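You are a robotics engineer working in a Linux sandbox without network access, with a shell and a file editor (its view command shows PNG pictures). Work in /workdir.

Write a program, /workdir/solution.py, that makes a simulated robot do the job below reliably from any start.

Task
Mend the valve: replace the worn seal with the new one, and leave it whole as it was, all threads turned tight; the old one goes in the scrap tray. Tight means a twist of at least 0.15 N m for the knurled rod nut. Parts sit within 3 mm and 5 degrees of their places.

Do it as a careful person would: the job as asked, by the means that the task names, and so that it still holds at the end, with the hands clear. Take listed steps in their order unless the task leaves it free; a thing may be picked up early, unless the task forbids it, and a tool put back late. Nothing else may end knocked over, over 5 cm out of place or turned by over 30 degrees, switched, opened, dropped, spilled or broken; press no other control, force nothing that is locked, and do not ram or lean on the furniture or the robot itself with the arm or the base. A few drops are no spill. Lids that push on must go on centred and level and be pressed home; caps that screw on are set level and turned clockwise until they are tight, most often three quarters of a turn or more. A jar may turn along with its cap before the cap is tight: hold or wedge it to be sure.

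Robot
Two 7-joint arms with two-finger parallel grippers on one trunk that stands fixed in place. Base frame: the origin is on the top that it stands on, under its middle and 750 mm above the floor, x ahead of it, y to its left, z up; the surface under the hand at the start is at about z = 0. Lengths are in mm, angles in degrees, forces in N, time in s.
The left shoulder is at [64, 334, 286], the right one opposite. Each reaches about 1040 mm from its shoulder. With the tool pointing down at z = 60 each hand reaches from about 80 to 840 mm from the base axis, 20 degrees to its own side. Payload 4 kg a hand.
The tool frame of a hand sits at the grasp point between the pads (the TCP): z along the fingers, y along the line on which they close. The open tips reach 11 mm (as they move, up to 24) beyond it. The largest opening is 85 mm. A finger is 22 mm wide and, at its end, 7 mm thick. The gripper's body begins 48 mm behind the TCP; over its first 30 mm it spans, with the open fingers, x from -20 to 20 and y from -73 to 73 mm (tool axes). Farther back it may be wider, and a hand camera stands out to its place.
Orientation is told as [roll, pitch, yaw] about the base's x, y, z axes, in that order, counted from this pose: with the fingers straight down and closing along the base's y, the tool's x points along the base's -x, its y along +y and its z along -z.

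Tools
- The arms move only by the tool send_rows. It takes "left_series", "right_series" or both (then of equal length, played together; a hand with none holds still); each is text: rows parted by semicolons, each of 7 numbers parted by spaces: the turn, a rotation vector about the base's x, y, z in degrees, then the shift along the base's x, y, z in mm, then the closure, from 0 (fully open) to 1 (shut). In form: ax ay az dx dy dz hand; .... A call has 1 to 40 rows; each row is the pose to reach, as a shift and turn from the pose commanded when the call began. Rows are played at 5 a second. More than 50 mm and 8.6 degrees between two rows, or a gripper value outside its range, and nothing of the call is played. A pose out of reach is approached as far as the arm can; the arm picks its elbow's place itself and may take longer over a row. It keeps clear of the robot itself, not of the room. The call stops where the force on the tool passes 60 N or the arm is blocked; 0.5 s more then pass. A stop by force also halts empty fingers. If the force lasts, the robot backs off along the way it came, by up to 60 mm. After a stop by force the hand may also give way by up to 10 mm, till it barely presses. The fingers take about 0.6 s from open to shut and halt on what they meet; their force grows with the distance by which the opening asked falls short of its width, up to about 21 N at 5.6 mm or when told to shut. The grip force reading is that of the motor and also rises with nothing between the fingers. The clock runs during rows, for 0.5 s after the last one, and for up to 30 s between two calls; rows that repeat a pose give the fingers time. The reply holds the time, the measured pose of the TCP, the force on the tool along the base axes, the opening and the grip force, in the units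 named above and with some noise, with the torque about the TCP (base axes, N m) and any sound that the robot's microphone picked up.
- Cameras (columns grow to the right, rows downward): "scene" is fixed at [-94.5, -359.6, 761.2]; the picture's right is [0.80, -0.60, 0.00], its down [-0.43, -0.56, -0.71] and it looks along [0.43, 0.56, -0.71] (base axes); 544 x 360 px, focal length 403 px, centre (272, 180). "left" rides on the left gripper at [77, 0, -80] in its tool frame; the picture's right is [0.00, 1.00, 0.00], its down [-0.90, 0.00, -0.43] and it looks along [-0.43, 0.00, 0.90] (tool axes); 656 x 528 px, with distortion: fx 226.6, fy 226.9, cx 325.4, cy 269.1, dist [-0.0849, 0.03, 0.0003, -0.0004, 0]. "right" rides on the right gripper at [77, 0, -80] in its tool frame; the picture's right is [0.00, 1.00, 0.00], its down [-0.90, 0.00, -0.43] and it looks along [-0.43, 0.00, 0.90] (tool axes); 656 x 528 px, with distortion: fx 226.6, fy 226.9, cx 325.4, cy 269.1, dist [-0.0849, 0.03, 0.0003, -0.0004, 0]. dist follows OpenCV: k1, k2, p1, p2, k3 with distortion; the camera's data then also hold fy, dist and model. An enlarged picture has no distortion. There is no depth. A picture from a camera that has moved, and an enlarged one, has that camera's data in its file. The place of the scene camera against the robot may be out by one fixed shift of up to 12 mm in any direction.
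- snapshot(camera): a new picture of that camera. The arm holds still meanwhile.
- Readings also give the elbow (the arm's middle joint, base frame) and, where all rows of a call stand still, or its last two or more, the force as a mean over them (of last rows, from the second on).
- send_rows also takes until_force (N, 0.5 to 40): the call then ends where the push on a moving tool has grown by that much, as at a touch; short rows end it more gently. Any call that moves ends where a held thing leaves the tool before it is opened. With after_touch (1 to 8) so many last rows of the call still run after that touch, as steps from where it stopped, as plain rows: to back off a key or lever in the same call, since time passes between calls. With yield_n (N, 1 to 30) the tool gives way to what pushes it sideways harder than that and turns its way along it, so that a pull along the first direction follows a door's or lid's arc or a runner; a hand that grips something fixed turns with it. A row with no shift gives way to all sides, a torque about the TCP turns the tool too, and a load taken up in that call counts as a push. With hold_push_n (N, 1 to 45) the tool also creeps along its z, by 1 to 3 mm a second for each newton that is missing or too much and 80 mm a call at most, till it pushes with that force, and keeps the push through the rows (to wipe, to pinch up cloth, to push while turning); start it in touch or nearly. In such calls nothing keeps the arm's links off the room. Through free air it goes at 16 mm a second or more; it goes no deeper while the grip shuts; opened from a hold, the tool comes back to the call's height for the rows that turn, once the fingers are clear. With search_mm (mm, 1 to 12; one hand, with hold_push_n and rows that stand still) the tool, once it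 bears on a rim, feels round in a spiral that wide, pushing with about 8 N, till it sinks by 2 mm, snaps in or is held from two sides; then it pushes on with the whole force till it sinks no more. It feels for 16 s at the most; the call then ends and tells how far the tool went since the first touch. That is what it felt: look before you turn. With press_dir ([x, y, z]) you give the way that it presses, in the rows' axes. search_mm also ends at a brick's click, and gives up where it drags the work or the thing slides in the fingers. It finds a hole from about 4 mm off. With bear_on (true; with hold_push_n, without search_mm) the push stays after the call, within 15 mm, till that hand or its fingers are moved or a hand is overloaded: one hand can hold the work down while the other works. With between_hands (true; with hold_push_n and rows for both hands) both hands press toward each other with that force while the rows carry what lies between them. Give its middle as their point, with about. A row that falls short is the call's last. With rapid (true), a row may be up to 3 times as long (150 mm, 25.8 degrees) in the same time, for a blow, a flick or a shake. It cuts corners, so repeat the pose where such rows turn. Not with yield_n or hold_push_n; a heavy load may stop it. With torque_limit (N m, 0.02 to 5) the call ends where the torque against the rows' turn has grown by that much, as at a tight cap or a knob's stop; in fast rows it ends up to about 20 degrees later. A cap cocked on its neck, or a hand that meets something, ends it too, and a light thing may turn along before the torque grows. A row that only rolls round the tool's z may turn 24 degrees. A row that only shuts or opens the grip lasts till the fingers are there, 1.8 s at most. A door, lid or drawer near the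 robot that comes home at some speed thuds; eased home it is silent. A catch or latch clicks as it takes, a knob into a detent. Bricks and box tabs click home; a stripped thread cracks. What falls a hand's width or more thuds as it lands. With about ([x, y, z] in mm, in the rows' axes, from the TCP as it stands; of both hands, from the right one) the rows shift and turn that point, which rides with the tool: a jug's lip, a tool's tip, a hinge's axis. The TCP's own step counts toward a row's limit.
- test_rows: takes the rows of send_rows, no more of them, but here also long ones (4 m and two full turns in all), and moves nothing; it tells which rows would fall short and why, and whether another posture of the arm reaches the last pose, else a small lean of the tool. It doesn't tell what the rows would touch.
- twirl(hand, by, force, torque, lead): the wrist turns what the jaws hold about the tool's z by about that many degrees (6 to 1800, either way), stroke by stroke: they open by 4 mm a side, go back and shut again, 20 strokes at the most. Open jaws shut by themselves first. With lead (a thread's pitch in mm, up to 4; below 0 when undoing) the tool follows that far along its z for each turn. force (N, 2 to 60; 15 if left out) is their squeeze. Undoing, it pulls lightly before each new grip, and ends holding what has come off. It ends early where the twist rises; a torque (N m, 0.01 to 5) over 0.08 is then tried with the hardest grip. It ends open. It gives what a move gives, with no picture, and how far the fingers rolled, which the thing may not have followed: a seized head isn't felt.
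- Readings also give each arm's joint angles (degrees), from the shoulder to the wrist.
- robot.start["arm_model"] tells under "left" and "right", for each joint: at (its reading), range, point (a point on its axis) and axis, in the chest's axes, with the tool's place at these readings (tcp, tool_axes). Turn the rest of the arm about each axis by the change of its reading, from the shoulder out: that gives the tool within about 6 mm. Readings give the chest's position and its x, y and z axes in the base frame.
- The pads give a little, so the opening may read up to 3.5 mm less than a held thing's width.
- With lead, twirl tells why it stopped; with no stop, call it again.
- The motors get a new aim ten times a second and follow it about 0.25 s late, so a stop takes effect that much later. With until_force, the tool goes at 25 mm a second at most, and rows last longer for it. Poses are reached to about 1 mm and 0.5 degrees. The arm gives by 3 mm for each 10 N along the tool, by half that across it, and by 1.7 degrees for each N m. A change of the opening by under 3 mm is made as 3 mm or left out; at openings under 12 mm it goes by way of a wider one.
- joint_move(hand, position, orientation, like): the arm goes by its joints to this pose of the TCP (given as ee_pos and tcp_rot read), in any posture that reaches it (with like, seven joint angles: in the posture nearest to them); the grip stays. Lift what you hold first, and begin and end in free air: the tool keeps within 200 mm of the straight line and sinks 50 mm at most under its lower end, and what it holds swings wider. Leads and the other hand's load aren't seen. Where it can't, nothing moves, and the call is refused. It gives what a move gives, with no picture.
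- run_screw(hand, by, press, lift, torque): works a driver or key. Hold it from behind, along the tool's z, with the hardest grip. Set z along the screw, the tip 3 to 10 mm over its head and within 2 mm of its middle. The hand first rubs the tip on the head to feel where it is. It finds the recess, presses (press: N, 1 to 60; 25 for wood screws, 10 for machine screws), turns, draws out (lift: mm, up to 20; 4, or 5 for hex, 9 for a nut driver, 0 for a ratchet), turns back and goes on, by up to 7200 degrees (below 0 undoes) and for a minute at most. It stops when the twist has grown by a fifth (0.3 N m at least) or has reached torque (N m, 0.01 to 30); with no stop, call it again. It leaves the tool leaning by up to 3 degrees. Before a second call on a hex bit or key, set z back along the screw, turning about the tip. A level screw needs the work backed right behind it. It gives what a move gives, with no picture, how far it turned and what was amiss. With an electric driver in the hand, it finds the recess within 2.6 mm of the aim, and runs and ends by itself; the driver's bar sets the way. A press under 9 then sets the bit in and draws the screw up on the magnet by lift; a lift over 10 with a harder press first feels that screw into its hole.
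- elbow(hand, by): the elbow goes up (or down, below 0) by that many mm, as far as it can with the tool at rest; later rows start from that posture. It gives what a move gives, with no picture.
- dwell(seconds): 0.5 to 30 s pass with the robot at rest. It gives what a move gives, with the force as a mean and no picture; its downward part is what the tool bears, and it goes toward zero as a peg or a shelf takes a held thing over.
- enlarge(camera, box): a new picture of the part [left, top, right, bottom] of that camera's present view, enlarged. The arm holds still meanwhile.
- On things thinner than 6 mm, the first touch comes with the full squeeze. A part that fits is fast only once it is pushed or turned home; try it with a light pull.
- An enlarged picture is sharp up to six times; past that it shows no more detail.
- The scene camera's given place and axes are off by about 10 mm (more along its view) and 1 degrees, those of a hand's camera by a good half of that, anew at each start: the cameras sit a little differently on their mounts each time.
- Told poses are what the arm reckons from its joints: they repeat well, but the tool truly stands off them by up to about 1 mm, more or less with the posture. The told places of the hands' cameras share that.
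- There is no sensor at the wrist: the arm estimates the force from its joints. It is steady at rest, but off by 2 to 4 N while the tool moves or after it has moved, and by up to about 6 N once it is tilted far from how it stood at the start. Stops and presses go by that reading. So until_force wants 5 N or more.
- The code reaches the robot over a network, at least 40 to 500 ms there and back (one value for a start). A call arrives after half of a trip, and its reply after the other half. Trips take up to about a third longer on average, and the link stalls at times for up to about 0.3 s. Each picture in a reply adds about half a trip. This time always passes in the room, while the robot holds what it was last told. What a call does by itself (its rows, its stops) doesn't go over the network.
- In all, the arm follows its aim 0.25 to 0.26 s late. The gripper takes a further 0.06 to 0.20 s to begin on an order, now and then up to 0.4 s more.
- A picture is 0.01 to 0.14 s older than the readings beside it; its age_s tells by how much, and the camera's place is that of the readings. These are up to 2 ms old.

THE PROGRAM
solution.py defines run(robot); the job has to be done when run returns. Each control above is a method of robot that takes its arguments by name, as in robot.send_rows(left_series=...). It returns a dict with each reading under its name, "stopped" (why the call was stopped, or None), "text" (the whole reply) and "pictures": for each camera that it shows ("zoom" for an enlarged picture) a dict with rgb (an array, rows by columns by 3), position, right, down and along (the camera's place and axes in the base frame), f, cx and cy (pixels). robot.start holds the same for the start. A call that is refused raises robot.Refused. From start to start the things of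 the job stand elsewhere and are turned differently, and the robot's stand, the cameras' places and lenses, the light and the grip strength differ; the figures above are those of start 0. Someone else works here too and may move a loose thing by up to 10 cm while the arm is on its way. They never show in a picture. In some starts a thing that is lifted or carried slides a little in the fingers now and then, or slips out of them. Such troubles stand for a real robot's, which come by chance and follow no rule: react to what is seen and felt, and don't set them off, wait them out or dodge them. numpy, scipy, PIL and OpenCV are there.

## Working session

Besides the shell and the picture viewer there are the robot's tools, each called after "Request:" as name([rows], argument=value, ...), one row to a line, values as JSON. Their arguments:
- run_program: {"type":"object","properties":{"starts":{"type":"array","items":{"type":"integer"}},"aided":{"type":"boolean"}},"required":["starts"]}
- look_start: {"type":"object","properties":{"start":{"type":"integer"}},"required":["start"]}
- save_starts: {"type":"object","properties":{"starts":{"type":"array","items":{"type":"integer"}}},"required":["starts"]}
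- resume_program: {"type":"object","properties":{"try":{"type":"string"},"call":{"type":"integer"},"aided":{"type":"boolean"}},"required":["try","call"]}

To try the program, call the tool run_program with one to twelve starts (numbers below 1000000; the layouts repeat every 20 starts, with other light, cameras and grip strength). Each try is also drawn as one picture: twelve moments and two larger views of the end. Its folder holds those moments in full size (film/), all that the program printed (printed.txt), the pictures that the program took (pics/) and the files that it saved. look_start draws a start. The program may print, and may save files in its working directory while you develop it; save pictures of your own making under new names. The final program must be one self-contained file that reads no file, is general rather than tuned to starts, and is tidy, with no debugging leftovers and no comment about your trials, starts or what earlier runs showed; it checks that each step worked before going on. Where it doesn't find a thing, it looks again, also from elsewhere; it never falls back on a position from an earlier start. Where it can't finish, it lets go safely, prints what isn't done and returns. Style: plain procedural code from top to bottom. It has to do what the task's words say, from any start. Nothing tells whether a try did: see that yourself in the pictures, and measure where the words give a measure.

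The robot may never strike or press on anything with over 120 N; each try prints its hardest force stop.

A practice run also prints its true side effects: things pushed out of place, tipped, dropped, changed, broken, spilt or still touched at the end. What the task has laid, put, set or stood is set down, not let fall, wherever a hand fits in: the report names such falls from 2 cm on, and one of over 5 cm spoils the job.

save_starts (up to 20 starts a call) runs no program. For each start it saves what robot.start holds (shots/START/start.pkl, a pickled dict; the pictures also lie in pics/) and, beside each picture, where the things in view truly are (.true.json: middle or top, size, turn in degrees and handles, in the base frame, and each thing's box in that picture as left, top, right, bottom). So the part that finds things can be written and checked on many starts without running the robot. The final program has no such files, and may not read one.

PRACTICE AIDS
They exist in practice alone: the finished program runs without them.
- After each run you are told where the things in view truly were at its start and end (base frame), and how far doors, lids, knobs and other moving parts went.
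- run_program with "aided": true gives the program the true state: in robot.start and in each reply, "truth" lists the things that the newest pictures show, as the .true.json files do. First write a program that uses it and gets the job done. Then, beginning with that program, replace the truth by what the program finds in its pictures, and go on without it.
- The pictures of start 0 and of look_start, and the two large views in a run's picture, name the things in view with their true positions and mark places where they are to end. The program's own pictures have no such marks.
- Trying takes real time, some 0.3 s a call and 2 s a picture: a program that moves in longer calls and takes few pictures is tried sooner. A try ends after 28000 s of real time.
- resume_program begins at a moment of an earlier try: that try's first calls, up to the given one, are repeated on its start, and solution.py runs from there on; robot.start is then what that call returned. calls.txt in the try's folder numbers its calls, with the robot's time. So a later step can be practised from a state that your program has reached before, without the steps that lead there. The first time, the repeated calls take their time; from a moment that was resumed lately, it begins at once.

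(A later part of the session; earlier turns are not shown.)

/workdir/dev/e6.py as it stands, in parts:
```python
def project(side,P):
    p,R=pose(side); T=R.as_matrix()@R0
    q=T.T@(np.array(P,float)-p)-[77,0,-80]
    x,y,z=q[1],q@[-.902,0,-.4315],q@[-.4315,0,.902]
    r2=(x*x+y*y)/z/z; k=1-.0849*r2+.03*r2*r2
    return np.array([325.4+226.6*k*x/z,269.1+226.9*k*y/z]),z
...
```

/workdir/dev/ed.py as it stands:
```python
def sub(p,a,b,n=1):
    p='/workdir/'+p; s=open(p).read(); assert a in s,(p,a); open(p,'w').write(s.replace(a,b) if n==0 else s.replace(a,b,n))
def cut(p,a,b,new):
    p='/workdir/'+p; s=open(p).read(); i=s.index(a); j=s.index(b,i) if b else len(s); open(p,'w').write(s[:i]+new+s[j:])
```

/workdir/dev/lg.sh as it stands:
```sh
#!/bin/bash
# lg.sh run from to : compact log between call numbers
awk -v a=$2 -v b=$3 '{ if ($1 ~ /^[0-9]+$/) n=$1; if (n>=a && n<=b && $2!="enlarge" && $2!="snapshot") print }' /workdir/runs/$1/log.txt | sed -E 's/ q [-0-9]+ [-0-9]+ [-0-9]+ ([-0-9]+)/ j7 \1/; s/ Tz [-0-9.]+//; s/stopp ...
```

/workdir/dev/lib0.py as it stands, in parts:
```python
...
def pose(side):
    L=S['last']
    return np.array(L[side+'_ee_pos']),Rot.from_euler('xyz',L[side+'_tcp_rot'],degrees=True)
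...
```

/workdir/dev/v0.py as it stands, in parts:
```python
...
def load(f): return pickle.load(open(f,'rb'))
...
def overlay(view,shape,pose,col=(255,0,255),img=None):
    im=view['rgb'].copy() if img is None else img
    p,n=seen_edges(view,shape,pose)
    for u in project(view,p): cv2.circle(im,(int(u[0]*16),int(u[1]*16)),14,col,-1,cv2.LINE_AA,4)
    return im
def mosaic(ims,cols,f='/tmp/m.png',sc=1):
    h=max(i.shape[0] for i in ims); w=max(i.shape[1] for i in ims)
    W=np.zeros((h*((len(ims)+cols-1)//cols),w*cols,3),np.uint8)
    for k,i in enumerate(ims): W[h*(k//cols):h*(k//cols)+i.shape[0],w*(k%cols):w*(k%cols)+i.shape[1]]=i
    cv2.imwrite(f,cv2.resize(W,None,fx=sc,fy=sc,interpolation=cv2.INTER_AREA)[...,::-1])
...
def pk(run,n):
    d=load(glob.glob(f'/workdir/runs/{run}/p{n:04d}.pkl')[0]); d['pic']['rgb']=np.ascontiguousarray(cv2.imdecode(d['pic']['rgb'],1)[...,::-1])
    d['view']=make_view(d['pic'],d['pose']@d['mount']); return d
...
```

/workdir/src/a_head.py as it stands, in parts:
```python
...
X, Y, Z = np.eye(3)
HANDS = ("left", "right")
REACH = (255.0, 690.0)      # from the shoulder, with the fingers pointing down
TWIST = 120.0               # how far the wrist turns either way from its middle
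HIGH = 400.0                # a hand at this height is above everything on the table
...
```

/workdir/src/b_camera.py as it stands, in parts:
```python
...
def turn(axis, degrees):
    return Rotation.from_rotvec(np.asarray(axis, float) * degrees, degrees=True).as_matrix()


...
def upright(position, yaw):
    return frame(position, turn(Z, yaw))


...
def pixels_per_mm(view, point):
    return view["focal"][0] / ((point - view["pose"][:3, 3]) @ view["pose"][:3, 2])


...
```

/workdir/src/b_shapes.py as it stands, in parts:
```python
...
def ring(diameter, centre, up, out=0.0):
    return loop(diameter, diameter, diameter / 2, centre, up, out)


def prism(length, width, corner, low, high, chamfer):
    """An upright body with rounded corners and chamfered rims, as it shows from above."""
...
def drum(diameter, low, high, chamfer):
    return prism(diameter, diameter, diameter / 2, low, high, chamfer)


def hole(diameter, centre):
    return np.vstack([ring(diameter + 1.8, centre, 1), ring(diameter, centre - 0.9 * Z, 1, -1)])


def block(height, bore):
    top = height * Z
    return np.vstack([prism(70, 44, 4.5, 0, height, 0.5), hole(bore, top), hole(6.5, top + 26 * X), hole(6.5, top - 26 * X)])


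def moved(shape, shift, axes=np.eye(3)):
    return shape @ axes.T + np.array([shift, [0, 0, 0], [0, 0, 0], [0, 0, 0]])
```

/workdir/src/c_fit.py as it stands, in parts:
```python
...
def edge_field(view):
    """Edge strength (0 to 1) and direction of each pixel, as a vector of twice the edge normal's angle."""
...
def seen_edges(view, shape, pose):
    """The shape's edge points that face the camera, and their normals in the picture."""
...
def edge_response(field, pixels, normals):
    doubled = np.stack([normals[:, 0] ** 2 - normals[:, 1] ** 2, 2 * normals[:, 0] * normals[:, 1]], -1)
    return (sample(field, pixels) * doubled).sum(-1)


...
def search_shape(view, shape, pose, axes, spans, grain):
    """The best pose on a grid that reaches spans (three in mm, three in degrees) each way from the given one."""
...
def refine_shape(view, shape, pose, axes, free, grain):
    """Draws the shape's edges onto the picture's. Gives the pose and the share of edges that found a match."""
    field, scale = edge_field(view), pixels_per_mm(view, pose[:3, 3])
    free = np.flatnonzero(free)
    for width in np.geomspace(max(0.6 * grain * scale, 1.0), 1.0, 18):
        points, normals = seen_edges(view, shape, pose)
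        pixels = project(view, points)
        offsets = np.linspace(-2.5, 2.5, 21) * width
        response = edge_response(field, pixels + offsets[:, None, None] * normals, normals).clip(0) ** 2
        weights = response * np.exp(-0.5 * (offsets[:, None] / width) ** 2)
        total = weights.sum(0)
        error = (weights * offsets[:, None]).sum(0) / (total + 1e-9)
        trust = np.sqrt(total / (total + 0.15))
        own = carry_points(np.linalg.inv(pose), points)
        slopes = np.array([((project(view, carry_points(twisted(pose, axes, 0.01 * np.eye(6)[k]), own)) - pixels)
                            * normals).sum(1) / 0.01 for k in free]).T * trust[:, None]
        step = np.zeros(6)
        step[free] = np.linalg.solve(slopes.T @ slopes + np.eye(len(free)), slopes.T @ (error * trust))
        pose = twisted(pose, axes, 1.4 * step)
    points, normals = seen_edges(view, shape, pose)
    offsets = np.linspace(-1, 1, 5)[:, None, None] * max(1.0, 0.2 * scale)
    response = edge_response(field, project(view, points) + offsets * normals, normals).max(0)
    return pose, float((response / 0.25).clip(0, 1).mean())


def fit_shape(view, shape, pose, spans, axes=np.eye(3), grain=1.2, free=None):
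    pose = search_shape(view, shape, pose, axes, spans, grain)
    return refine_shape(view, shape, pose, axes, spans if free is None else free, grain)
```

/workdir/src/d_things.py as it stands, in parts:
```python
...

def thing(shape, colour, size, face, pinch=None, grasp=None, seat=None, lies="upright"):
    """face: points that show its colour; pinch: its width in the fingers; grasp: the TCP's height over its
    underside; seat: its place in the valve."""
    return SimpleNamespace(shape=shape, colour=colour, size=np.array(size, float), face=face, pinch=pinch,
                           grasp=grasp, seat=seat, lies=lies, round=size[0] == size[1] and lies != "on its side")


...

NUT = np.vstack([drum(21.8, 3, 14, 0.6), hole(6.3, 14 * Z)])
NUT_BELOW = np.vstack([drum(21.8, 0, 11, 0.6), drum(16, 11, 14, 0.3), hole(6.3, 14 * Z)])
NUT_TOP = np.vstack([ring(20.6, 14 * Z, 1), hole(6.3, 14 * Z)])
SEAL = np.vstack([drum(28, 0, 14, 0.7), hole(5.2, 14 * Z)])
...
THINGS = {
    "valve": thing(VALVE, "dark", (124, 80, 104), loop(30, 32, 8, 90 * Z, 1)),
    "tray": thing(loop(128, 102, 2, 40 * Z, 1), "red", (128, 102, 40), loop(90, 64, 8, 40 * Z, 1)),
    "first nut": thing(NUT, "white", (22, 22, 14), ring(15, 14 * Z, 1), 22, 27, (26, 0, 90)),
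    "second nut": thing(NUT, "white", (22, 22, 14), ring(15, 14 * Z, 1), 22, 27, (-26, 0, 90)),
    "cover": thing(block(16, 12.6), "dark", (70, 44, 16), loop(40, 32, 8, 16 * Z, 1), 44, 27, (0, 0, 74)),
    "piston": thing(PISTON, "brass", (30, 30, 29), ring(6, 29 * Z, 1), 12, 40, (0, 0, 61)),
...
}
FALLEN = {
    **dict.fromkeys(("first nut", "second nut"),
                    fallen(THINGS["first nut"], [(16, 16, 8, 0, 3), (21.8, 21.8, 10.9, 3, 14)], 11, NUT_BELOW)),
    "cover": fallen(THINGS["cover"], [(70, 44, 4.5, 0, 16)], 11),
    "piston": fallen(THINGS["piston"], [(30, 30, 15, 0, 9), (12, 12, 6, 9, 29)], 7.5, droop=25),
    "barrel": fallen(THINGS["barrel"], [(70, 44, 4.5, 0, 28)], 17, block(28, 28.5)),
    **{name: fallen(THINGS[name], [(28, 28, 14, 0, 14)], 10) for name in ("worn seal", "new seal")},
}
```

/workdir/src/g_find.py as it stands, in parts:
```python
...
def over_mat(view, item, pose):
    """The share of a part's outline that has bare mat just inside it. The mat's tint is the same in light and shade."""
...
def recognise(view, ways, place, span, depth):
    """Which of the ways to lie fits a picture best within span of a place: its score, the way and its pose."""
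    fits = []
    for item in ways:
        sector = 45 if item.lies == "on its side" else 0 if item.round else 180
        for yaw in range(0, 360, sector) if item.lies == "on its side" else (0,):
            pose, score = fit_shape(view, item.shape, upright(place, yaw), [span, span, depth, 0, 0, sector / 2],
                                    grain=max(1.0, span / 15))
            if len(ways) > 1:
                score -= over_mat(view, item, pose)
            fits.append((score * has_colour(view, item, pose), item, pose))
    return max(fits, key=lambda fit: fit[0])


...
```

View /tmp/m.png

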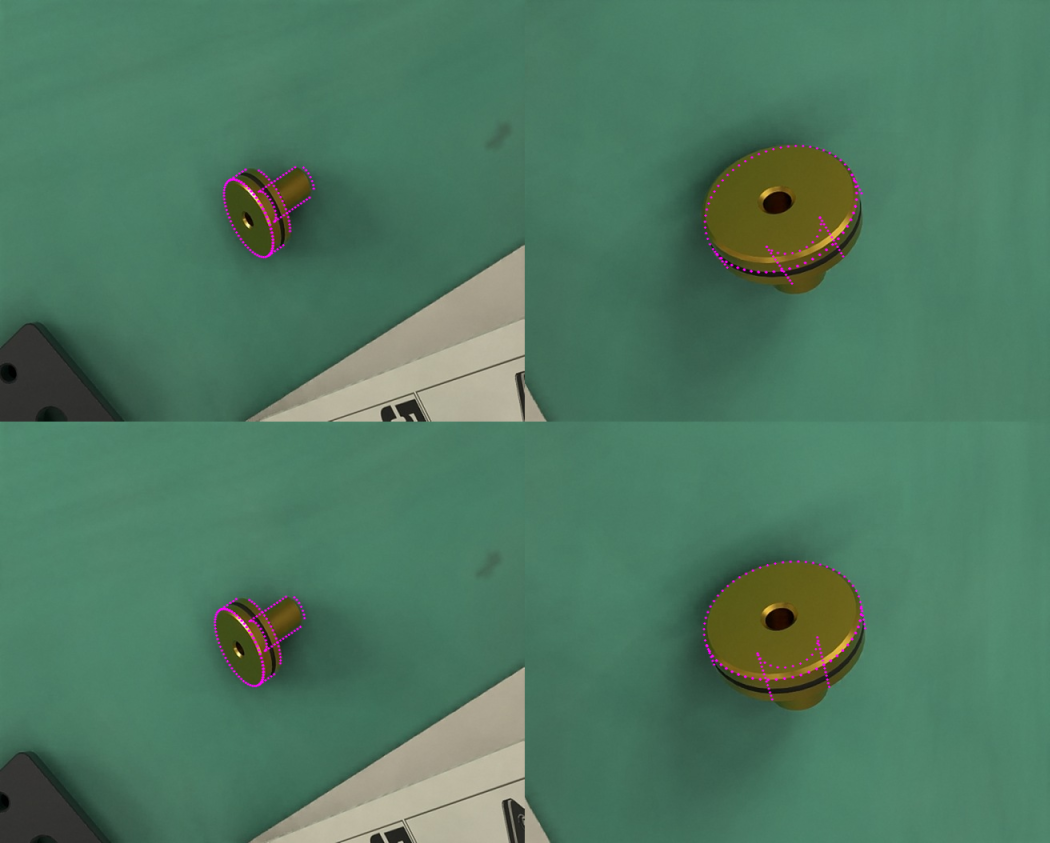

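```bash
cd /workdir; cat dev/t7.py; for r in 014_start0 014_start2 014_start4 015_start1 015_start10 015_start6 017_start1 017_start2 017_start4; do echo "== $r: $(grep -c 'seen ' runs/$r/log.txt 2>/dev/null)"; done; ls runs/016_start6 | wc -l;  awk '/^>> examine/{name=$3" "$4} /^[0-9]+ enlarge/{n=$1} /seen True/{print FILENAME, n, name, $3,$4,$5}' runs/014_start*/log.txt runs/017_start2/log.txt runs/017_start4/log.txt | sed 's/runs.//; s/.log.txt//' | grep -v "valve\|tray" | cut -c1-70 | tr '\n' ';'
```

```text
exec(open('/workdir/dev/v0.py').read())
def cls(v,name,place,span):
    out=[];t=time.time()
    for it in [THINGS[name]]+FALLEN[name]:
        sector = 45 if it.lies == "on its side" else 360 if it.round else 180
        for yaw in range(0, 360 if it.lies == "on its side" else 1, sector):
            P,q=fit_shape(v,it.shape,upright([*place,0],yaw),[span,span,0,0,0,0 if it.round else sector/2],grain=max(1,span/15)); m=over_mat(v,it,P)
            out.append((q-m,'%s %.0f %.2f-%.2f%s'%(it.lies[:6],heading(P),q,m,'' if has_colour(v,it,P) else 'x')))
    o=[]
    for s,x in sorted(out,reverse=True):
        if not any(x.split()[:-1]==y.split()[:-1] for y in o): o.append(x)
    return o[:4],round(time.time()-t)
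== 014_start0: 5
== 014_start2: 5
== 014_start4: 16
== 015_start1: 0
== 015_start10: 0
== 015_start6: 0
== 017_start1: 75
== 017_start2: 7
== 017_start4: 6
288
014_start0 32 new seal upright [([262.0, 207.0,;014_start0 80 new seal upright [([262.0, 207.0,;014_start2 30 new seal upright [([230.0, -244.0,;014_start2 77 new seal upright [([230.0, -244.0,;014_start4 30 new seal upright [([402.0, 235.0,;014_start4 77 new seal upright [([402.0, 235.0,;014_start4 109 new seal on its side;014_start4 143 new seal upright [([327.0, 93.0,;014_start4 240 first nut upside down [([295.0,;014_start4 285 first nut upside down [([295.0,;014_start4 397 cover  on its side;014_start4 431 cover  upright [] ;014_start4 515 barrel  on its side;017_start2 30 new seal upright [] ;017_start2 77 new seal upright [] ;017_start2 308 barrel  on its side;017_start2 335 barrel  upright [] ;017_start4 32 new seal upright [] ;017_start4 81 new seal upright [] ;017_start4 344 cover  upright [] ;
```

```bash
cd /workdir; dev/lg.sh 017_start4 318 345 190 | grep -v "^  fit"; echo; dev/lg.sh 017_start2 288 322 150 | grep -v "^  fit"
```

```text
318 l t730 | 239.3 22.4 147.8 | -0.2 0.0 89.5 F 1.3 1.4 -1.5 w 12.1 23.4 j7 35
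319 l until_=12 t737 | 239.5 22.0 101.0 | -0.1 0.0 89.5 F 0.5 0.3 1.8 w 12.1 22.6 j7 36 STOP35: the force on the tool changed by as much as was asked; the commanded pose now lies on the row'
320 l t739 | 239.5 21.9 101.0 | -0.1 0.0 89.5 F 0.6 -0.1 1.5 w 21.9 0.2 j7 36
321 l t740 | 239.7 22.1 150.1 | -0.2 0.0 89.5 F 1.1 0.7 0.9 w 21.9 0.1 j7 34
  look piston OK 
>> put_on cover
>> insert cover
>> stand_up cover
>> pick left cover
323 l t742 | 239.7 22.0 150.1 | -0.1 0.0 89.5 F 1.0 0.3 0.6 w 60.0 0.1 j7 34
324 l t744 | 350.2 -60.4 150.0 | 0.0 0.0 126.5 F -0.1 -0.7 0.3 w 60.0 0.0 j7 10
  look cover OK 
326 l t746 | 351.1 -59.8 150.2 | 0.1 0.0 127.0 F 0.2 -0.9 -0.8 w 60.0 0.1 j7 10
327 l t747 | 350.4 -59.6 70.1 | 0.1 0.0 127.0 F 0.3 -1.0 1.1 w 60.0 0.0 j7 12
328 l until_=8 t750 | 350.7 -60.4 33.4 | 0.2 0.0 126.9 F 1.4 0.6 1.6 w 60.0 0.1 j7 13 STOP10: the force on the tool changed by as much as was asked; the commanded pose now lies on the row's 
!! MISHAP the cover has something in the way of the fingers
>> recover
>> free_hands
329 l t752 | 350.6 -60.2 33.2 | 0.1 0.0 126.9 F 0.8 0.9 1.3 w 68.0 0.1 j7 13
330 l t755 | 350.3 -59.9 400.5 | 0.1 0.0 126.9 F -0.5 -0.7 0.2 w 68.0 0.1 j7 5
331 r t756 | 370.0 -499.9 399.9 | 0.0 0.0 151.3 F 0.2 1.4 -1.2 w 85.2 0.0 j7 -0
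332 l t757 | 350.4 -60.1 400.2 | 0.1 0.0 126.9 F -0.6 -0.3 0.5 w 68.0 0.1 j7 5
333 join l t762 | 370.2 500.8 399.9 | 0.1 0.0 -151.2 F 0.5 -0.1 1.7 w 68.0 0.0 j7 1
>> find cover
334 l t767 | 351.2 -59.9 399.9 | 0.2 -0.1 36.7 F 1.8 -0.8 1.7 w 68.0 0.1 j7 75
336 l t771 | 350.3 -59.7 400.2 | 0.1 0.0 126.8 F 0.7 -0.7 0.7 w 68.0 0.2 j7 -8
338 l t774 | 351.3 -59.3 399.9 | 0.0 0.1 -143.1 F 0.7 0.9 0.5 w 68.0 0.1 j7 -92
>> examine cover
340 l t777 | 237.2 -138.5 399.8 | -0.2 0.2 -159.3 F 1.1 -0.1 0.5 w 68.0 0.1 j7 -93
342 l t783 | 300.3 -92.0 400.6 | 0.0 -0.1 -150.3 F -0.1 -0.5 0.7 w 68.0 0.0 j7 -92
343 l t785 | 300.0 -92.0 149.6 | 0.0 0.0 -150.3 F 2.6 -0.3 0.9 w 68.0 0.2 j7 -95
  seen True upright []
>> put_on cover
>> insert cover
>> stand_up cover
>> pick left cover
345 l t792 | 300.3 -91.0 149.9 | 0.0 0.0 -150.3 F 2.5 -0.5 0.3 w 60.0 0.1 j7 -95

288 l t771 | 440.3 -150.7 69.7 | 0.0 0.1 98.4 F 0.1 -0.6 0.4 w 60.8 0.0 j7 23
289 l until_=8 t774 | 440.5 -150.4 31.6 | 0.0 0.0 98.4 F 0.6 -0.1 0.4 w 60.8 0.1 j7 23
290 l t776 | 440.9 -150.4 32.2 | 0.0 0.1 98.2 F 0.3 1.9 0.7 w 44.0 33.0 j7 23
>> take_hold left barrel
  look barrel OK 
  grip 0.54 -0.04 -32.08 y-179.6 t0.2
>> lower_into barrel
292 l t780 | 440.4 -151.0 151.9 | -0.2 0.4 98.1 F 1.3 -0.9 0.8 w 22.4 3.2 j7 24 heard: thud STOP5: the held thing left the tool; the commanded pose is
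!! MISHAP the left hand stopped: STOP5: the held thing left the tool; the commanded pose is now the measured one
>> recover
>> free_hands
293 l t782 | 440.0 -150.0 349.3 | -0.2 0.3 98.1 F -1.3 -0.1 0.1 w 0.0 25.5 j7 27
294 l t784 | 407.3 -108.9 400.4 | -0.2 0.0 98.2 F -0.7 -0.2 0.8 w 0.0 25.8 j7 27
295 r t785 | 370.0 -499.8 399.7 | 0.0 0.0 151.2 F -0.3 1.1 -1.0 w 85.1 0.0 j7 -0
296 l t787 | 407.4 -109.2 400.0 | -0.2 -0.1 98.2 F -0.7 -0.2 0.7 w 0.0 25.2 j7 27
297 join l t791 | 369.8 499.8 400.3 | 0.0 0.0 -151.4 F 3.3 -2.0 1.3 w 0.0 26.1 j7 1
>> find barrel
298 l t798 | 407.5 -109.5 399.2 | 0.1 -0.3 38.3 F 1.1 1.4 2.1 w 0.0 26.1 j7 80
300 l t802 | 408.0 -109.3 399.8 | 0.1 0.0 128.5 F 0.2 0.8 0.7 w 0.0 26.1 j7 -6
302 l t806 | 407.0 -109.8 399.9 | 0.1 0.2 -141.8 F 0.5 1.0 0.3 w 0.0 26.1 j7 -92
>> examine barrel
304 l t811 | 360.5 -104.5 400.6 | -0.2 0.1 124.7 F 2.6 0.7 -1.9 w 0.0 26.0 j7 -8
306 l t818 | 381.8 -128.2 400.3 | 0.0 -0.1 125.0 F -0.4 1.5 -0.1 w 0.0 25.3 j7 -7
307 l t821 | 381.6 -128.4 150.0 | 0.0 0.0 125.0 F -0.9 0.0 0.1 w 0.0 25.7 j7 -13
  seen True on its side []
>> put_on barrel
>> insert barrel
>> stand_up barrel
>> pick left barrel
309 l t830 | 381.7 -128.4 150.3 | 0.0 0.0 125.0 F -0.9 0.0 -0.1 w 85.1 0.0 j7 -13
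310 l t834 | 401.0 -166.8 149.7 | -0.1 0.1 24.5 F -0.7 0.8 -1.8 w 85.1 0.1 j7 78
  look barrel OK 
312 l t836 | 401.9 -166.1 149.8 | -0.1 0.1 24.6 F 0.3 1.4 -0.2 w 85.1 0.1 j7 78
313 l t838 | 402.4 -166.6 83.2 | -0.1 0.1 24.6 F -0.5 -0.7 0.8 w 85.1 0.1 j7 76
314 l until_=10 t840 | 402.4 -166.5 70.1 | 0.0 0.1 24.6 F 1.1 0.5 0.9 w 85.1 0.3 j7 75
315 l until_=8 t842 | 402.3 -166.6 46.0 | -0.1 0.1 24.6 F 1.2 0.5 2.1 w 85.1 0.0 j7 74
316 l t844 | 402.3 -166.5 46.0 | -0.1 0.1 24.2 F -0.5 1.6 0.9 w 70.1 33.1 j7 75
>> take_hold left barrel
  look barrel OK 
  grip 0.71 -0.02 -46.57 y0.3 t1.6
>> tip_over left
318 l t848 | 402.2 -166.3 171.2 | 0.0 0.1 24.2 F 0.8 1.4 -0.3 w 0.0 26.3 j7 79 STOP5: the held thing left the tool; the commanded pose is now the meas
!! MISHAP the left hand stopped: STOP5: the held thing left the tool; the commanded pose is now the measured one
>> recover
>> free_hands
319 l t850 | 401.9 -165.4 363.6 | 0.0 0.1 24.2 F -1.5 1.2 0.4 w 0.0 26.4 j7 90
320 l t852 | 378.4 -130.8 400.5 | 0.0 0.1 24.2 F -0.1 -0.1 -0.9 w 0.0 26.4 j7 88
321 r t853 | 370.0 -499.8 399.7 | 0.0 0.0 151.2 F -0.3 1.5 -0.8 w 85.1 0.1 j7 -0
322 l t854 | 378.3 -131.2 400.1 | 0.0 0.1 24.2 F -0.6 -1.2 -1.1 w 0.0 26.2 j7 88
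```

```bash
cd /workdir; cat > /tmp/a.py <<'P'
exec(open('/workdir/dev/v0.py').read())
L=[('017_start2',308),('017_start2',311),('014_start4',515),('014_start4',397),('017_start4',325),('017_start4',335)]
ims=[pk(*x)['view']['rgb'] for x in L]
mosaic(ims,3,sc=0.65)
P
python3 /tmp/a.py
```

```text
(no output)
```

View /tmp/m.png

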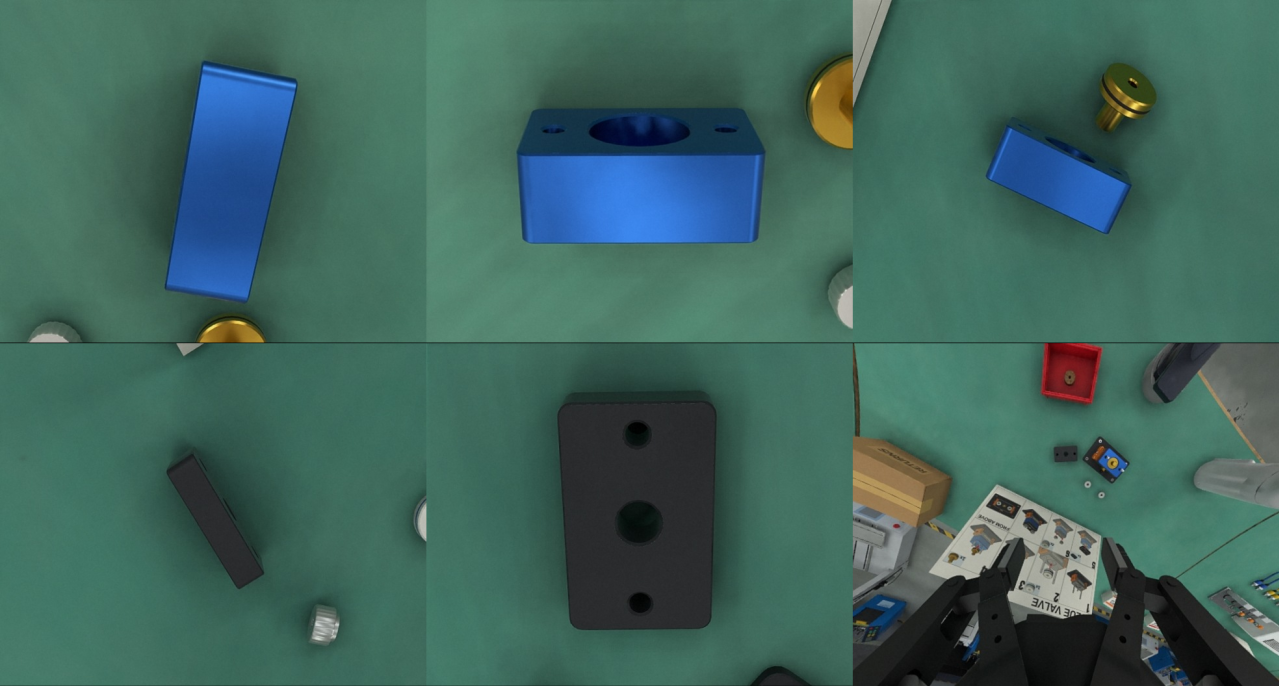

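```bash
cd /workdir; cat > dev/mkset.py <<'P'
exec(open('/workdir/dev/v0.py').read())
NM={'knurled rod nut':'first nut','end cover':'cover','brass piston':'piston','air barrel':'barrel','worn seal':'worn seal','new seal':'new seal'}
S=[]; seen=set()
for f in sorted(glob.glob('/workdir/runs/01[456]_start*/p*.pkl')):
    d=load(f); run=f.split('/')[-2]; n=int(f[-8:-4])
    if d['pic'].get('dist') is not None or d['held'] or n<85: continue
    d=pk(run,n); v=d['view']
    for name,c,yaw,tilt in d['truth']:
        if name in NM and c[2]<38:
            px=project(v,np.array(c,float)); s=pixels_per_mm(v,np.array(c,float)); r=(THINGS[NM[name]].size.max()/2+3)*s
            if r<px[0]<656-r and r<px[1]<528-r and np.hypot(*(px-[328,264]))<25*s and s>2.5:
                lies='upright' if abs(tilt)<20 else 'upside down' if tilt>160 else 'on its side'
                S.append((run,n,NM[name],lies,np.array(c,float),round(v['pose'][2,3])))
for n in (326,329,703,706): S.append(('017_start1',n,'piston','on its side',np.array([409,230.5,10]),0))
for n in (308,311): S.append(('017_start2',n,'barrel','on its side',np.array([402,-166,22.]),0))
pickle.dump(S,open('/workdir/dev/set.pkl','wb'))
import collections; print(len(S),collections.Counter((s[2],s[3]) for s in S))
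P
python3 dev/mkset.py
```

```text
98 Counter({('first nut', 'on its side'): 24, ('first nut', 'upright'): 16, ('piston', 'upright'): 10, ('cover', 'upright'): 9, ('piston', 'on its side'): 8, ('cover', 'on its side'): 7, ('first nut', 'upside down'): 7, ('barrel', 'upright'): 5, ('new seal', 'on its side'): 4, ('new seal', 'upside down'): 3, ('worn seal', 'upright'): 2, ('barrel', 'on its side'): 2, ('cover', 'upside down'): 1})
```

```bash
cd /workdir; cat > dev/t8.py <<'P'
exec(open('/workdir/dev/v0.py').read())
S=load('/workdir/dev/set.pkl'); only=sys.argv[1:] 
import collections; R=collections.defaultdict(list)
for run,n,name,lies,c,h in S:
    if only and not any(o in name for o in only): continue
    v=pk(run,n)['view']; sc={}
    for it in [THINGS[name]]+FALLEN[name]:
        s,_,P=recognise(v,[it,it][:2] if it.lies!='on its side' else [it],np.r_[c[:2],0],7,0)
        if it.lies=='on its side': s-=over_mat(v,it,P)
        sc[it.lies]=max(sc.get(it.lies,0),s)
    if lies not in sc: lies='upright'
    R[name,lies].append('%.0f/%.0f%s'%(100*sc[lies],100*max(s for k,s in sc.items() if k!=lies),'h' if h>300 else ''))
for k in sorted(R): print(k,' '.join(R[k]))
P
time python3 dev/t8.py
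```

```text
('barrel', 'on its side') 94/3 98/30
('barrel', 'upright') 98/92 97/92 98/96h 99/97h 100/93
('cover', 'on its side') 98/0 86/0 81/0h 98/0 99/0h 100/0 98/0
('cover', 'upright') 91/21 89/25 96/18 98/45h 92/32 99/30 99/42h 97/23 100/21 98/28
('first nut', 'on its side') 86/51 78/40 87/50h 88/21 88/49h 87/50h 73/48h 73/41 68/48 75/47h 78/39 70/47 19/0h 38/0h 12/0h 88/54h 88/32 76/54 86/62h 81/54h 73/54 84/48h 80/52h 74/54
('first nut', 'upright') 94/58 97/62 98/63 100/66h 97/62 97/61 96/62 100/66h 98/61 98/63 100/66h 99/64 97/62 100/66h 100/66 97/62
('first nut', 'upside down') 97/100h 95/99 97/99 86/100h 99/99 99/100 100/100
('new seal', 'on its side') 91/12 88/0 92/8h 88/6
('new seal', 'upright') 99/41 98/20 100/22h
('piston', 'on its side') 90/56h 85/43 85/41 78/0 90/35 69/51 91/33 74/52
('piston', 'upright') 97/13 93/30 99/47h 99/47h 97/42h 98/40h 99/41 99/54h 98/38 98/36
('worn seal', 'upright') 93/24 95/40
real	2m2.394s
user	2m1.284s
sys	0m1.278s
```

```bash
cd /workdir; cat > /tmp/a.py <<'P'
exec(open('/workdir/dev/v0.py').read())
S=load('/workdir/dev/set.pkl'); ims=[]
def match(view,shape,pose):
    scale=pixels_per_mm(view,pose[:3,3])
    points, normals = seen_edges(view, shape, pose)
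    offsets = np.linspace(-1, 1, 5)[:, None, None] * max(1.0, 0.2 * scale)
    response = edge_response(edge_field(view), project(view, points) + offsets * normals, normals).max(0)
    return float((response / 0.25).clip(0, 1).mean())
for run,n,name,lies,c,h in S:
    if name in('first nut','barrel') and lies!='on its side':
        v=pk(run,n)['view']; it=FALLEN[name][-1]; up=THINGS[name]
        s,_,P=recognise(v,[it],np.r_[c[:2],0],7,0); s2,_,P2=recognise(v,[up],np.r_[c[:2],0],7,0)
        mark=ring(15.7,14*Z,1) if 'nut' in name else ring(28.5,27.1*Z,1,-1)
        print(run,n,name,lies,h,'down %.2f up %.2f'%(s,s2),'mark %.2f %.2f'%(match(v,mark,P),match(v,mark,P2)), '' if 'nut' in name else 'outer %.2f'%match(v,ring(32.3,28*Z,1),P2))
        if lies=='upside down': ims.append(overlay(v,up.shape,P2)[80:450,140:520])
mosaic(ims[:6],3)
P
python3 /tmp/a.py
```

```text
014_start0 169 first nut upright 236 down 0.58 up 0.94 mark 0.01 0.01 
014_start2 155 first nut upright 237 down 0.62 up 0.97 mark 0.02 0.01 
014_start2 335 barrel upright 238 down 0.92 up 0.98 mark 0.37 0.31 outer 0.94
014_start4 212 first nut upright 238 down 0.63 up 0.98 mark 0.01 0.01 
016_start1 158 first nut upright 470 down 0.66 up 1.00 mark 0.02 0.01 
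016_start1 161 first nut upright 219 down 0.62 up 0.97 mark 0.02 0.02 
016_start1 234 first nut upside down 470 down 0.97 up 1.00 mark 0.91 0.93 
016_start1 237 first nut upside down 288 down 0.95 up 0.99 mark 0.82 0.77 
016_start1 241 first nut upright 220 down 0.61 up 0.97 mark 0.01 0.02 
016_start1 299 first nut upside down 220 down 0.97 up 0.99 mark 0.90 0.60 
016_start10 222 first nut upright 228 down 0.62 up 0.96 mark 0.02 0.01 
016_start6 152 first nut upright 483 down 0.66 up 1.00 mark 0.01 0.01 
016_start6 155 first nut upright 233 down 0.61 up 0.98 mark 0.01 0.01 
016_start6 223 first nut upright 233 down 0.63 up 0.98 mark 0.01 0.01 
016_start6 533 first nut upright 482 down 0.66 up 1.00 mark 0.01 0.01 
016_start6 536 first nut upright 233 down 0.64 up 0.99 mark 0.02 0.02 
016_start6 539 first nut upright 233 down 0.62 up 0.97 mark 0.01 0.01 
016_start6 559 first nut upside down 483 down 0.86 up 1.00 mark 0.53 0.56 
016_start6 562 first nut upside down 232 down 0.99 up 0.99 mark 0.99 0.69 
016_start6 565 first nut upside down 233 down 0.99 up 1.00 mark 0.98 0.72 
016_start6 581 barrel upright 232 down 0.92 up 0.97 mark 0.38 0.33 outer 0.93
016_start6 599 barrel upright 483 down 0.97 up 0.99 mark 0.87 0.86 outer 1.00
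016_start6 601 barrel upright 483 down 0.98 up 0.99 mark 0.88 0.88 outer 1.00
016_start6 605 barrel upright 232 down 0.93 up 1.00 mark 0.38 0.35 outer 1.00
016_start6 851 first nut upside down 232 down 1.00 up 1.00 mark 1.00 0.75 
016_start6 1227 first nut upright 483 down 0.66 up 1.00 mark 0.01 0.01 
016_start6 1230 first nut upright 284 down 0.66 up 1.00 mark 0.01 0.01 
016_start6 1235 first nut upright 233 down 0.62 up 0.97 mark 0.01 0.01 
```

View /tmp/m.png

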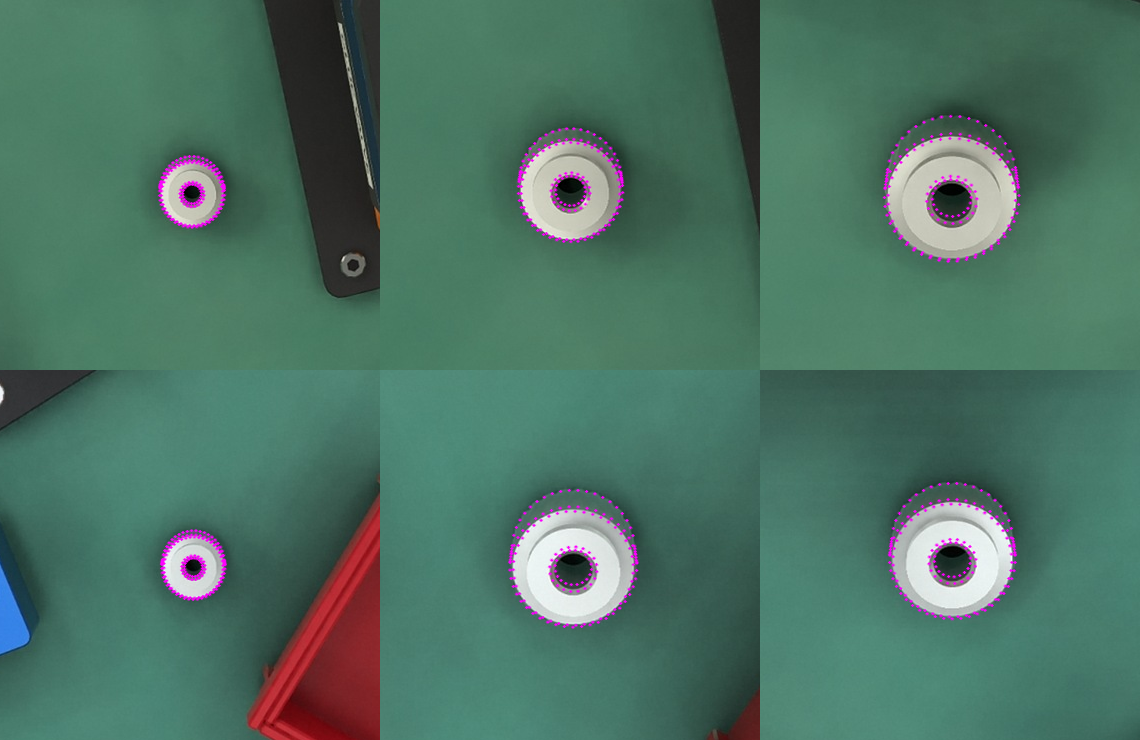

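```bash
cd /workdir; cat > /tmp/e.py <<'P'
exec(open('/workdir/dev/ed.py').read())
cut('src/c_fit.py','''    points, normals = seen_edges(view, shape, pose)
    offsets = np.linspace(-1, 1, 5)''',None,'''    return pose


def match(view, shape, pose):
    """The share of the shape's edges that the picture shows."""
    points, normals = seen_edges(view, shape, pose)
    offsets = np.linspace(-1, 1, 5)[:, None, None] * max(1.0, 0.2 * pixels_per_mm(view, pose[:3, 3]))
    response = edge_response(edge_field(view), project(view, points) + offsets * normals, normals).max(0)
    return float((response / 0.25).clip(0, 1).mean())


def fit_shape(view, shape, pose, spans, axes=np.eye(3), grain=1.2):
    """The shape's pose in a picture, within spans of the given one, and how well it matches there."""
    pose = search_shape(view, shape, pose, axes, spans, grain)
    pose = refine_shape(view, shape, pose, axes, np.flatnonzero(spans), grain)
    return pose, match(view, shape, pose)
''')
sub('src/c_fit.py','''    """Draws the shape's edges onto the picture's. Gives the pose and the share of edges that found a match."""
    field, scale = edge_field(view), pixels_per_mm(view, pose[:3, 3])
    free = np.flatnonzero(free)
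''','''    """Draws the shape's edges onto the picture's, by those of the six shifts and turns that are free."""
    field, scale = edge_field(view), pixels_per_mm(view, pose[:3, 3])
''')
sub('src/b_shapes.py','''def hole(''','''def all_round(length, width, corner, low, high, chamfer):
    """A prism as it shows from any side."""
    upper = prism(length, width, corner, low, high, chamfer)
    return np.vstack([upper, moved(upper, (low + high) * Z, turn(X, 180))])


def hole(''')
cut('src/d_things.py','def thing(','NUT = np','''def thing(shape, colour, size, face, pinch=None, grasp=None, seat=None, lies="upright", lacks=None):
    """face: edge points that show its colour; pinch: its width in the fingers; grasp: the TCP's height over its
    underside; seat: its place in the valve; lacks: an edge that shows only if it is the other way up."""
    return SimpleNamespace(shape=shape, colour=colour, size=np.array(size, float), face=face, pinch=pinch, grasp=grasp,
                           seat=seat, lies=lies, lacks=lacks, round=size[0] == size[1] and lies != "on its side")


def on_side(item, outline, middle, droop=0.0):
    """The ways in which a part lies on its side: with its top towards -x and sunk by droop, and with its origin
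    under the height middle of its axis."""
    length, width, height = item.size
    ways = []
    for spin, across, tall in ((90, length, width), (0, width, length))[:1 if item.round else 2]:
        shape = moved(moved(outline, -middle * Z), 0 * Z, turn(Y, -90 - droop) @ turn(Z, spin))
        shape = moved(shape, -shape[:, 0, 2].min() * Z)
        ways.append(thing(shape, item.colour, (2 * max(middle, height - middle), across, tall),
                          shape[shape[:, 2, 2] > 0.8] * [0.7, 0.7, 1], across, max(tall + 2, 27), item.seat, "on its side"))
    return ways


def upside_down(item, shape, lacks=None):
    length, width, height = item.size
    return [thing(moved(shape, 0 * Z, turn(Z, 90)), item.colour, (width, length, height), item.face,
                  length, item.grasp, item.seat, "upside down", lacks)]


''')
cut('src/d_things.py','FALLEN = {',None,'''FALLEN = {
    **{name: on_side(THINGS[name], NUT_ALL_ROUND, 11) + upside_down(THINGS[name], NUT_BELOW) for name in NUTS},
    **{name: on_side(THINGS[name], all_round(28, 28, 14, 0, 14, 0.7), 10) for name in ("worn seal", "new seal")},
    "cover": on_side(THINGS["cover"], all_round(70, 44, 4.5, 0, 16, 0.5), 11),
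    "piston": on_side(THINGS["piston"], np.vstack([all_round(30, 30, 15, 0, 9, 0.9), drum(12, 9, 29, 0.9)]), 7.5, droop=25),
    "barrel": (on_side(THINGS["barrel"], all_round(70, 44, 4.5, 0, 28, 0.5), 17)
               + upside_down(THINGS["barrel"], block(28, 28.5), lacks=ring(32.3, 28 * Z, 1))),
}
''')
sub('src/d_things.py','NUT_TOP = ','NUT_ALL_ROUND = np.vstack([all_round(21.8, 21.8, 10.9, 3, 14, 0.6), ring(15.7, 0 * Z, -1), ring(16, 0 * Z, 0, 1)])\nNUT_TOP = ')
cut('src/d_things.py','    "first nut": thing(NUT','    "cover": thing','''    **{name: thing(NUT, "white", (22, 22, 14), ring(15, 14 * Z, 1), 22, 27, (x, 0, 90), lacks=ring(15.7, 14 * Z, 1))
       for name, x in zip(NUTS, (26, -26))},
''')
sub('src/a_head.py','HANDS = ("left", "right")\n','HANDS = ("left", "right")\nNUTS = ("first nut", "second nut")\n')
sub('src/g_find.py','''                score -= over_mat(view, item, pose)
''','''                score -= over_mat(view, item, pose) + (0 if item.lacks is None else 0.6 * match(view, item.lacks, pose))
''')
P
python3 /tmp/e.py; grep -n "free=" src/*.py; time python3 dev/t8.py
```

```text
('barrel', 'on its side') 89/2 99/26
('barrel', 'upright') 98/35 97/46 98/47h 99/47h 100/43
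('cover', 'on its side') 97/0 76/0 78/0h 93/0 97/0h 99/0 97/0
('cover', 'upright') 91/15 89/26 96/10 98/41h 92/26 99/19 99/33h 97/13 100/19 98/18
('first nut', 'on its side') 76/51 73/40 74/50h 68/21 78/49h 75/50h 71/48h 69/41 67/48 72/47h 71/39 66/47 14/0h 22/0h 14/0h 75/54h 64/32 79/52 82/62h 77/54h 75/54 82/48h 79/52h 76/45
('first nut', 'upright') 93/58 96/62 97/63 99/66h 96/62 96/61 96/62 99/66h 97/61 97/63 99/66h 98/64 97/62 100/66h 100/66 96/62
('first nut', 'upside down') 97/44h 95/53 97/63 86/66h 99/58 99/56 100/58
('new seal', 'on its side') 96/12 85/0 89/8h 94/6
('new seal', 'upright') 99/33 98/26 100/12h
('piston', 'on its side') 93/56h 88/43 87/41 68/0 93/35 84/51 94/33 83/52
('piston', 'upright') 97/57 93/38 99/54h 99/55h 97/44h 98/46h 99/51 99/59h 98/43 98/55
('worn seal', 'upright') 93/38 95/50
real	2m32.724s
user	2m30.226s
sys	0m1.629s
```

```bash
cd /workdir; cat > /tmp/a.py <<'P'
exec(open('/workdir/dev/v0.py').read())
S=load('/workdir/dev/set.pkl'); ims=[]
for run,n,name,lies,c,h in S:
    if name in('first nut','piston') and lies=='on its side' and h<300:
        v=pk(run,n)['view']; it=FALLEN[name][0]
        s,_,P=recognise(v,[it],np.r_[c[:2],0],7,0); m=over_mat(v,it,P)
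        if s-m<0.72:
            print(run,n,name,'%.2f %.2f'%(s,m),(P[:2,3]-c[:2]).round(1))
            im=v['rgb'].copy(); p,nn=seen_edges(v,it.shape,P); px=project(v,p)
            r=edge_response(edge_field(v),px+np.linspace(-1,1,5)[:,None,None]*1.5*nn,nn).max(0)
            for u,q in zip(px,r): cv2.circle(im,(int(u[0]*16),int(u[1]*16)),20,(0,255,0) if q>0.15 else (255,0,0),-1,cv2.LINE_AA,4)
            u=project(v,P[:3,3]+10*Z).astype(int); ims.append(cv2.resize(im[u[1]-130:u[1]+130,u[0]-130:u[0]+130],None,fx=1.3,fy=1.3))
mosaic(ims[:8],4)
P
python3 /tmp/a.py
```

```text
014_start4 244 first nut 0.69 0.01 [1.3 3.3]
016_start10 219 first nut 0.69 0.00 [-1.3  4.1]
016_start10 303 first nut 0.67 0.00 [-1.1  4. ]
016_start10 318 first nut 0.71 0.00 [-1.4  4.2]
016_start10 321 first nut 0.66 0.00 [-1.4  4.2]
016_start6 506 first nut 0.65 0.01 [-1.7  3. ]
016_start6 698 piston 0.71 0.03 [ 4.9 -2. ]
```

View /tmp/m.png

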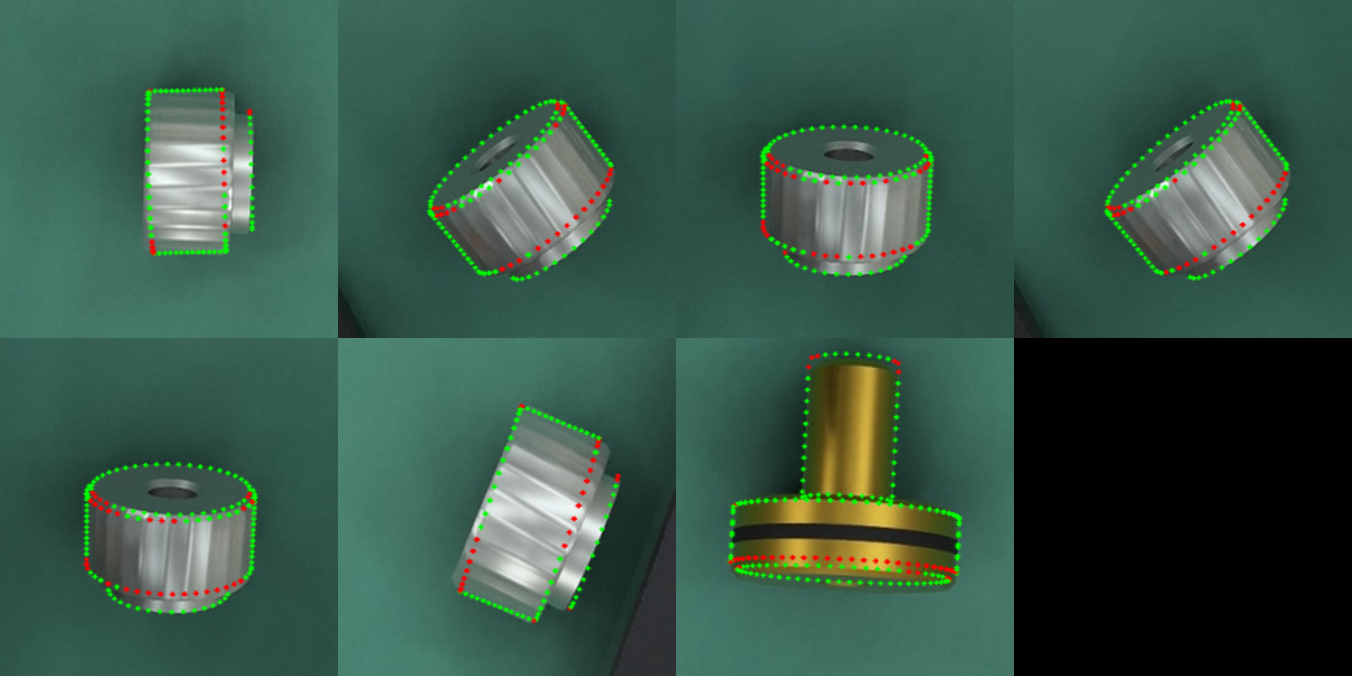

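```bash
cd /workdir; cat > /tmp/a.py <<'P'
exec(open('/workdir/dev/v0.py').read())
S=load('/workdir/dev/set.pkl'); C={'first nut':[],'piston':[]}
for run,n,name,lies,c,h in S:
    if name in C and lies=='on its side':
        v=pk(run,n)['view']; s,_,P=recognise(v,[FALLEN[name][0]],np.r_[c[:2],0],7,0)
        if s>0.6: C[name].append((v,P))
def ev(name,it):
    q=[]
    for v,P in C[name]:
        P2=refine_shape(v,it.shape,P,np.eye(3),np.array([0,1,5]),1.2); q.append(match(v,it.shape,P2)-over_mat(v,it,P2))
    return '%.2f/%.2f'%(np.mean(q),np.min(q))
for ch in (0.05,0.3):
  print('nut ch',ch,[ (low,ev('first nut',on_side(THINGS['first nut'],np.vstack([all_round(21.8,21.8,10.9,low,14,ch),ring(15.7,0*Z,-1),ring(16,0*Z,0,1)]),11)[0])) for low in (2,2.3,2.6,3)])
for ch in (0.05,0.4,0.9):
  for droop in (22,25,28):
    print('piston ch',ch,droop,[(t,ev('piston',on_side(THINGS['piston'],np.vstack([all_round(30,30,15,0,t,ch),drum(12,t,29,ch)]),7.5,droop)[0])) for t in (9,9.5,10,10.5)])
P
python3 /tmp/a.py
```

```text
nut ch 0.05 [(2, '0.82/0.71'), (2.3, '0.84/0.77'), (2.6, '0.86/0.79'), (3, '0.87/0.79')]
nut ch 0.3 [(2, '0.86/0.79'), (2.3, '0.87/0.80'), (2.6, '0.87/0.80'), (3, '0.83/0.78')]
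piston ch 0.05 22 [(9, '0.85/0.74'), (9.5, '0.86/0.78'), (10, '0.86/0.74'), (10.5, '0.85/0.69')]
piston ch 0.05 25 [(9, '0.87/0.80'), (9.5, '0.86/0.78'), (10, '0.85/0.79'), (10.5, '0.81/0.72')]
piston ch 0.05 28 [(9, '0.85/0.59'), (9.5, '0.83/0.54'), (10, '0.78/0.50'), (10.5, '0.75/0.51')]
piston ch 0.4 22 [(9, '0.85/0.77'), (9.5, '0.88/0.81'), (10, '0.88/0.82'), (10.5, '0.88/0.79')]
piston ch 0.4 25 [(9, '0.88/0.80'), (9.5, '0.89/0.84'), (10, '0.89/0.84'), (10.5, '0.88/0.83')]
piston ch 0.4 28 [(9, '0.87/0.76'), (9.5, '0.87/0.72'), (10, '0.86/0.62'), (10.5, '0.83/0.60')]
piston ch 0.9 22 [(9, '0.82/0.63'), (9.5, '0.86/0.77'), (10, '0.88/0.83'), (10.5, '0.88/0.81')]
piston ch 0.9 25 [(9, '0.86/0.68'), (9.5, '0.89/0.84'), (10, '0.90/0.85'), (10.5, '0.90/0.86')]
piston ch 0.9 28 [(9, '0.86/0.70'), (9.5, '0.86/0.72'), (10, '0.87/0.74'), (10.5, '0.86/0.68')]
```

```bash
cd /workdir; cat > /tmp/e.py <<'P'
exec(open('/workdir/dev/ed.py').read())
sub('src/d_things.py','all_round(21.8, 21.8, 10.9, 3, 14, 0.6)','all_round(21.8, 21.8, 10.9, 2.5, 14, 0.3)')
sub('src/d_things.py','np.vstack([all_round(30, 30, 15, 0, 9, 0.9), drum(12, 9, 29, 0.9)])','PISTON_ALL_ROUND')
sub('src/d_things.py','VALVE = ','PISTON_ALL_ROUND = np.vstack([all_round(30, 30, 15, 0, 10, 0.9), drum(12, 10, 29, 0.9)])\nVALVE = ')
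P
python3 /tmp/e.py; cat > /tmp/a.py <<'P'
exec(open('/workdir/dev/v0.py').read())
S=load('/workdir/dev/set.pkl')
for t in (9,9.5,10):
    sh=np.vstack([drum(30, 0, t, 0.9), drum(12, t, 29, 0.9)]); o=[]
    for run,n,name,lies,c,h in S:
        if name=='piston' and lies=='upright' and h<300:
            P,q=fit_shape(pk(run,n)['view'],sh,upright([*c[:2],0],0),[4,4,0,0,0,0]); o.append('%.2f(%.1f,%.1f)'%(q,*(P[:2,3]-c[:2])))
    print(t,*o)
for low in (2.5,3):
  for ch in (0.3,0.6):
    sh=np.vstack([drum(21.8, low, 14, ch), hole(6.3, 14 * Z)]); o=[]
    for run,n,name,lies,c,h in S:
        if name=='first nut' and lies=='upright' and h<300:
            P,q=fit_shape(pk(run,n)['view'],sh,upright([*c[:2],0],0),[4,4,0,0,0,0]); o.append('%.2f'%q)
    print(low,ch,*o)
P
python3 /tmp/a.py
```

```text
9 0.97(0.4,-0.0) 0.93(-0.4,0.4) 0.99(-0.1,-0.0) 0.99(-0.4,-1.1) 0.98(0.2,-0.9)
9.5 0.97(0.6,0.0) 0.93(-0.4,0.2) 0.99(-0.0,0.1) 0.99(-0.3,-1.1) 0.99(0.2,-1.1)
10 0.97(0.7,0.1) 0.93(-0.4,0.1) 0.99(0.0,0.2) 0.99(-0.1,-1.1) 0.98(0.1,-1.2)
2.5 0.3 0.96 0.98 0.99 1.00 0.98 0.98 1.00 0.99 1.00 1.00 1.00 0.98
2.5 0.6 0.94 0.97 0.98 0.98 0.97 0.97 0.98 0.98 0.99 0.98 1.00 0.97
3 0.3 0.95 0.98 0.99 0.99 0.98 0.97 0.99 0.99 1.00 0.99 1.00 0.98
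3 0.6 0.94 0.97 0.98 0.97 0.97 0.96 0.98 0.98 0.99 0.98 1.00 0.97
```

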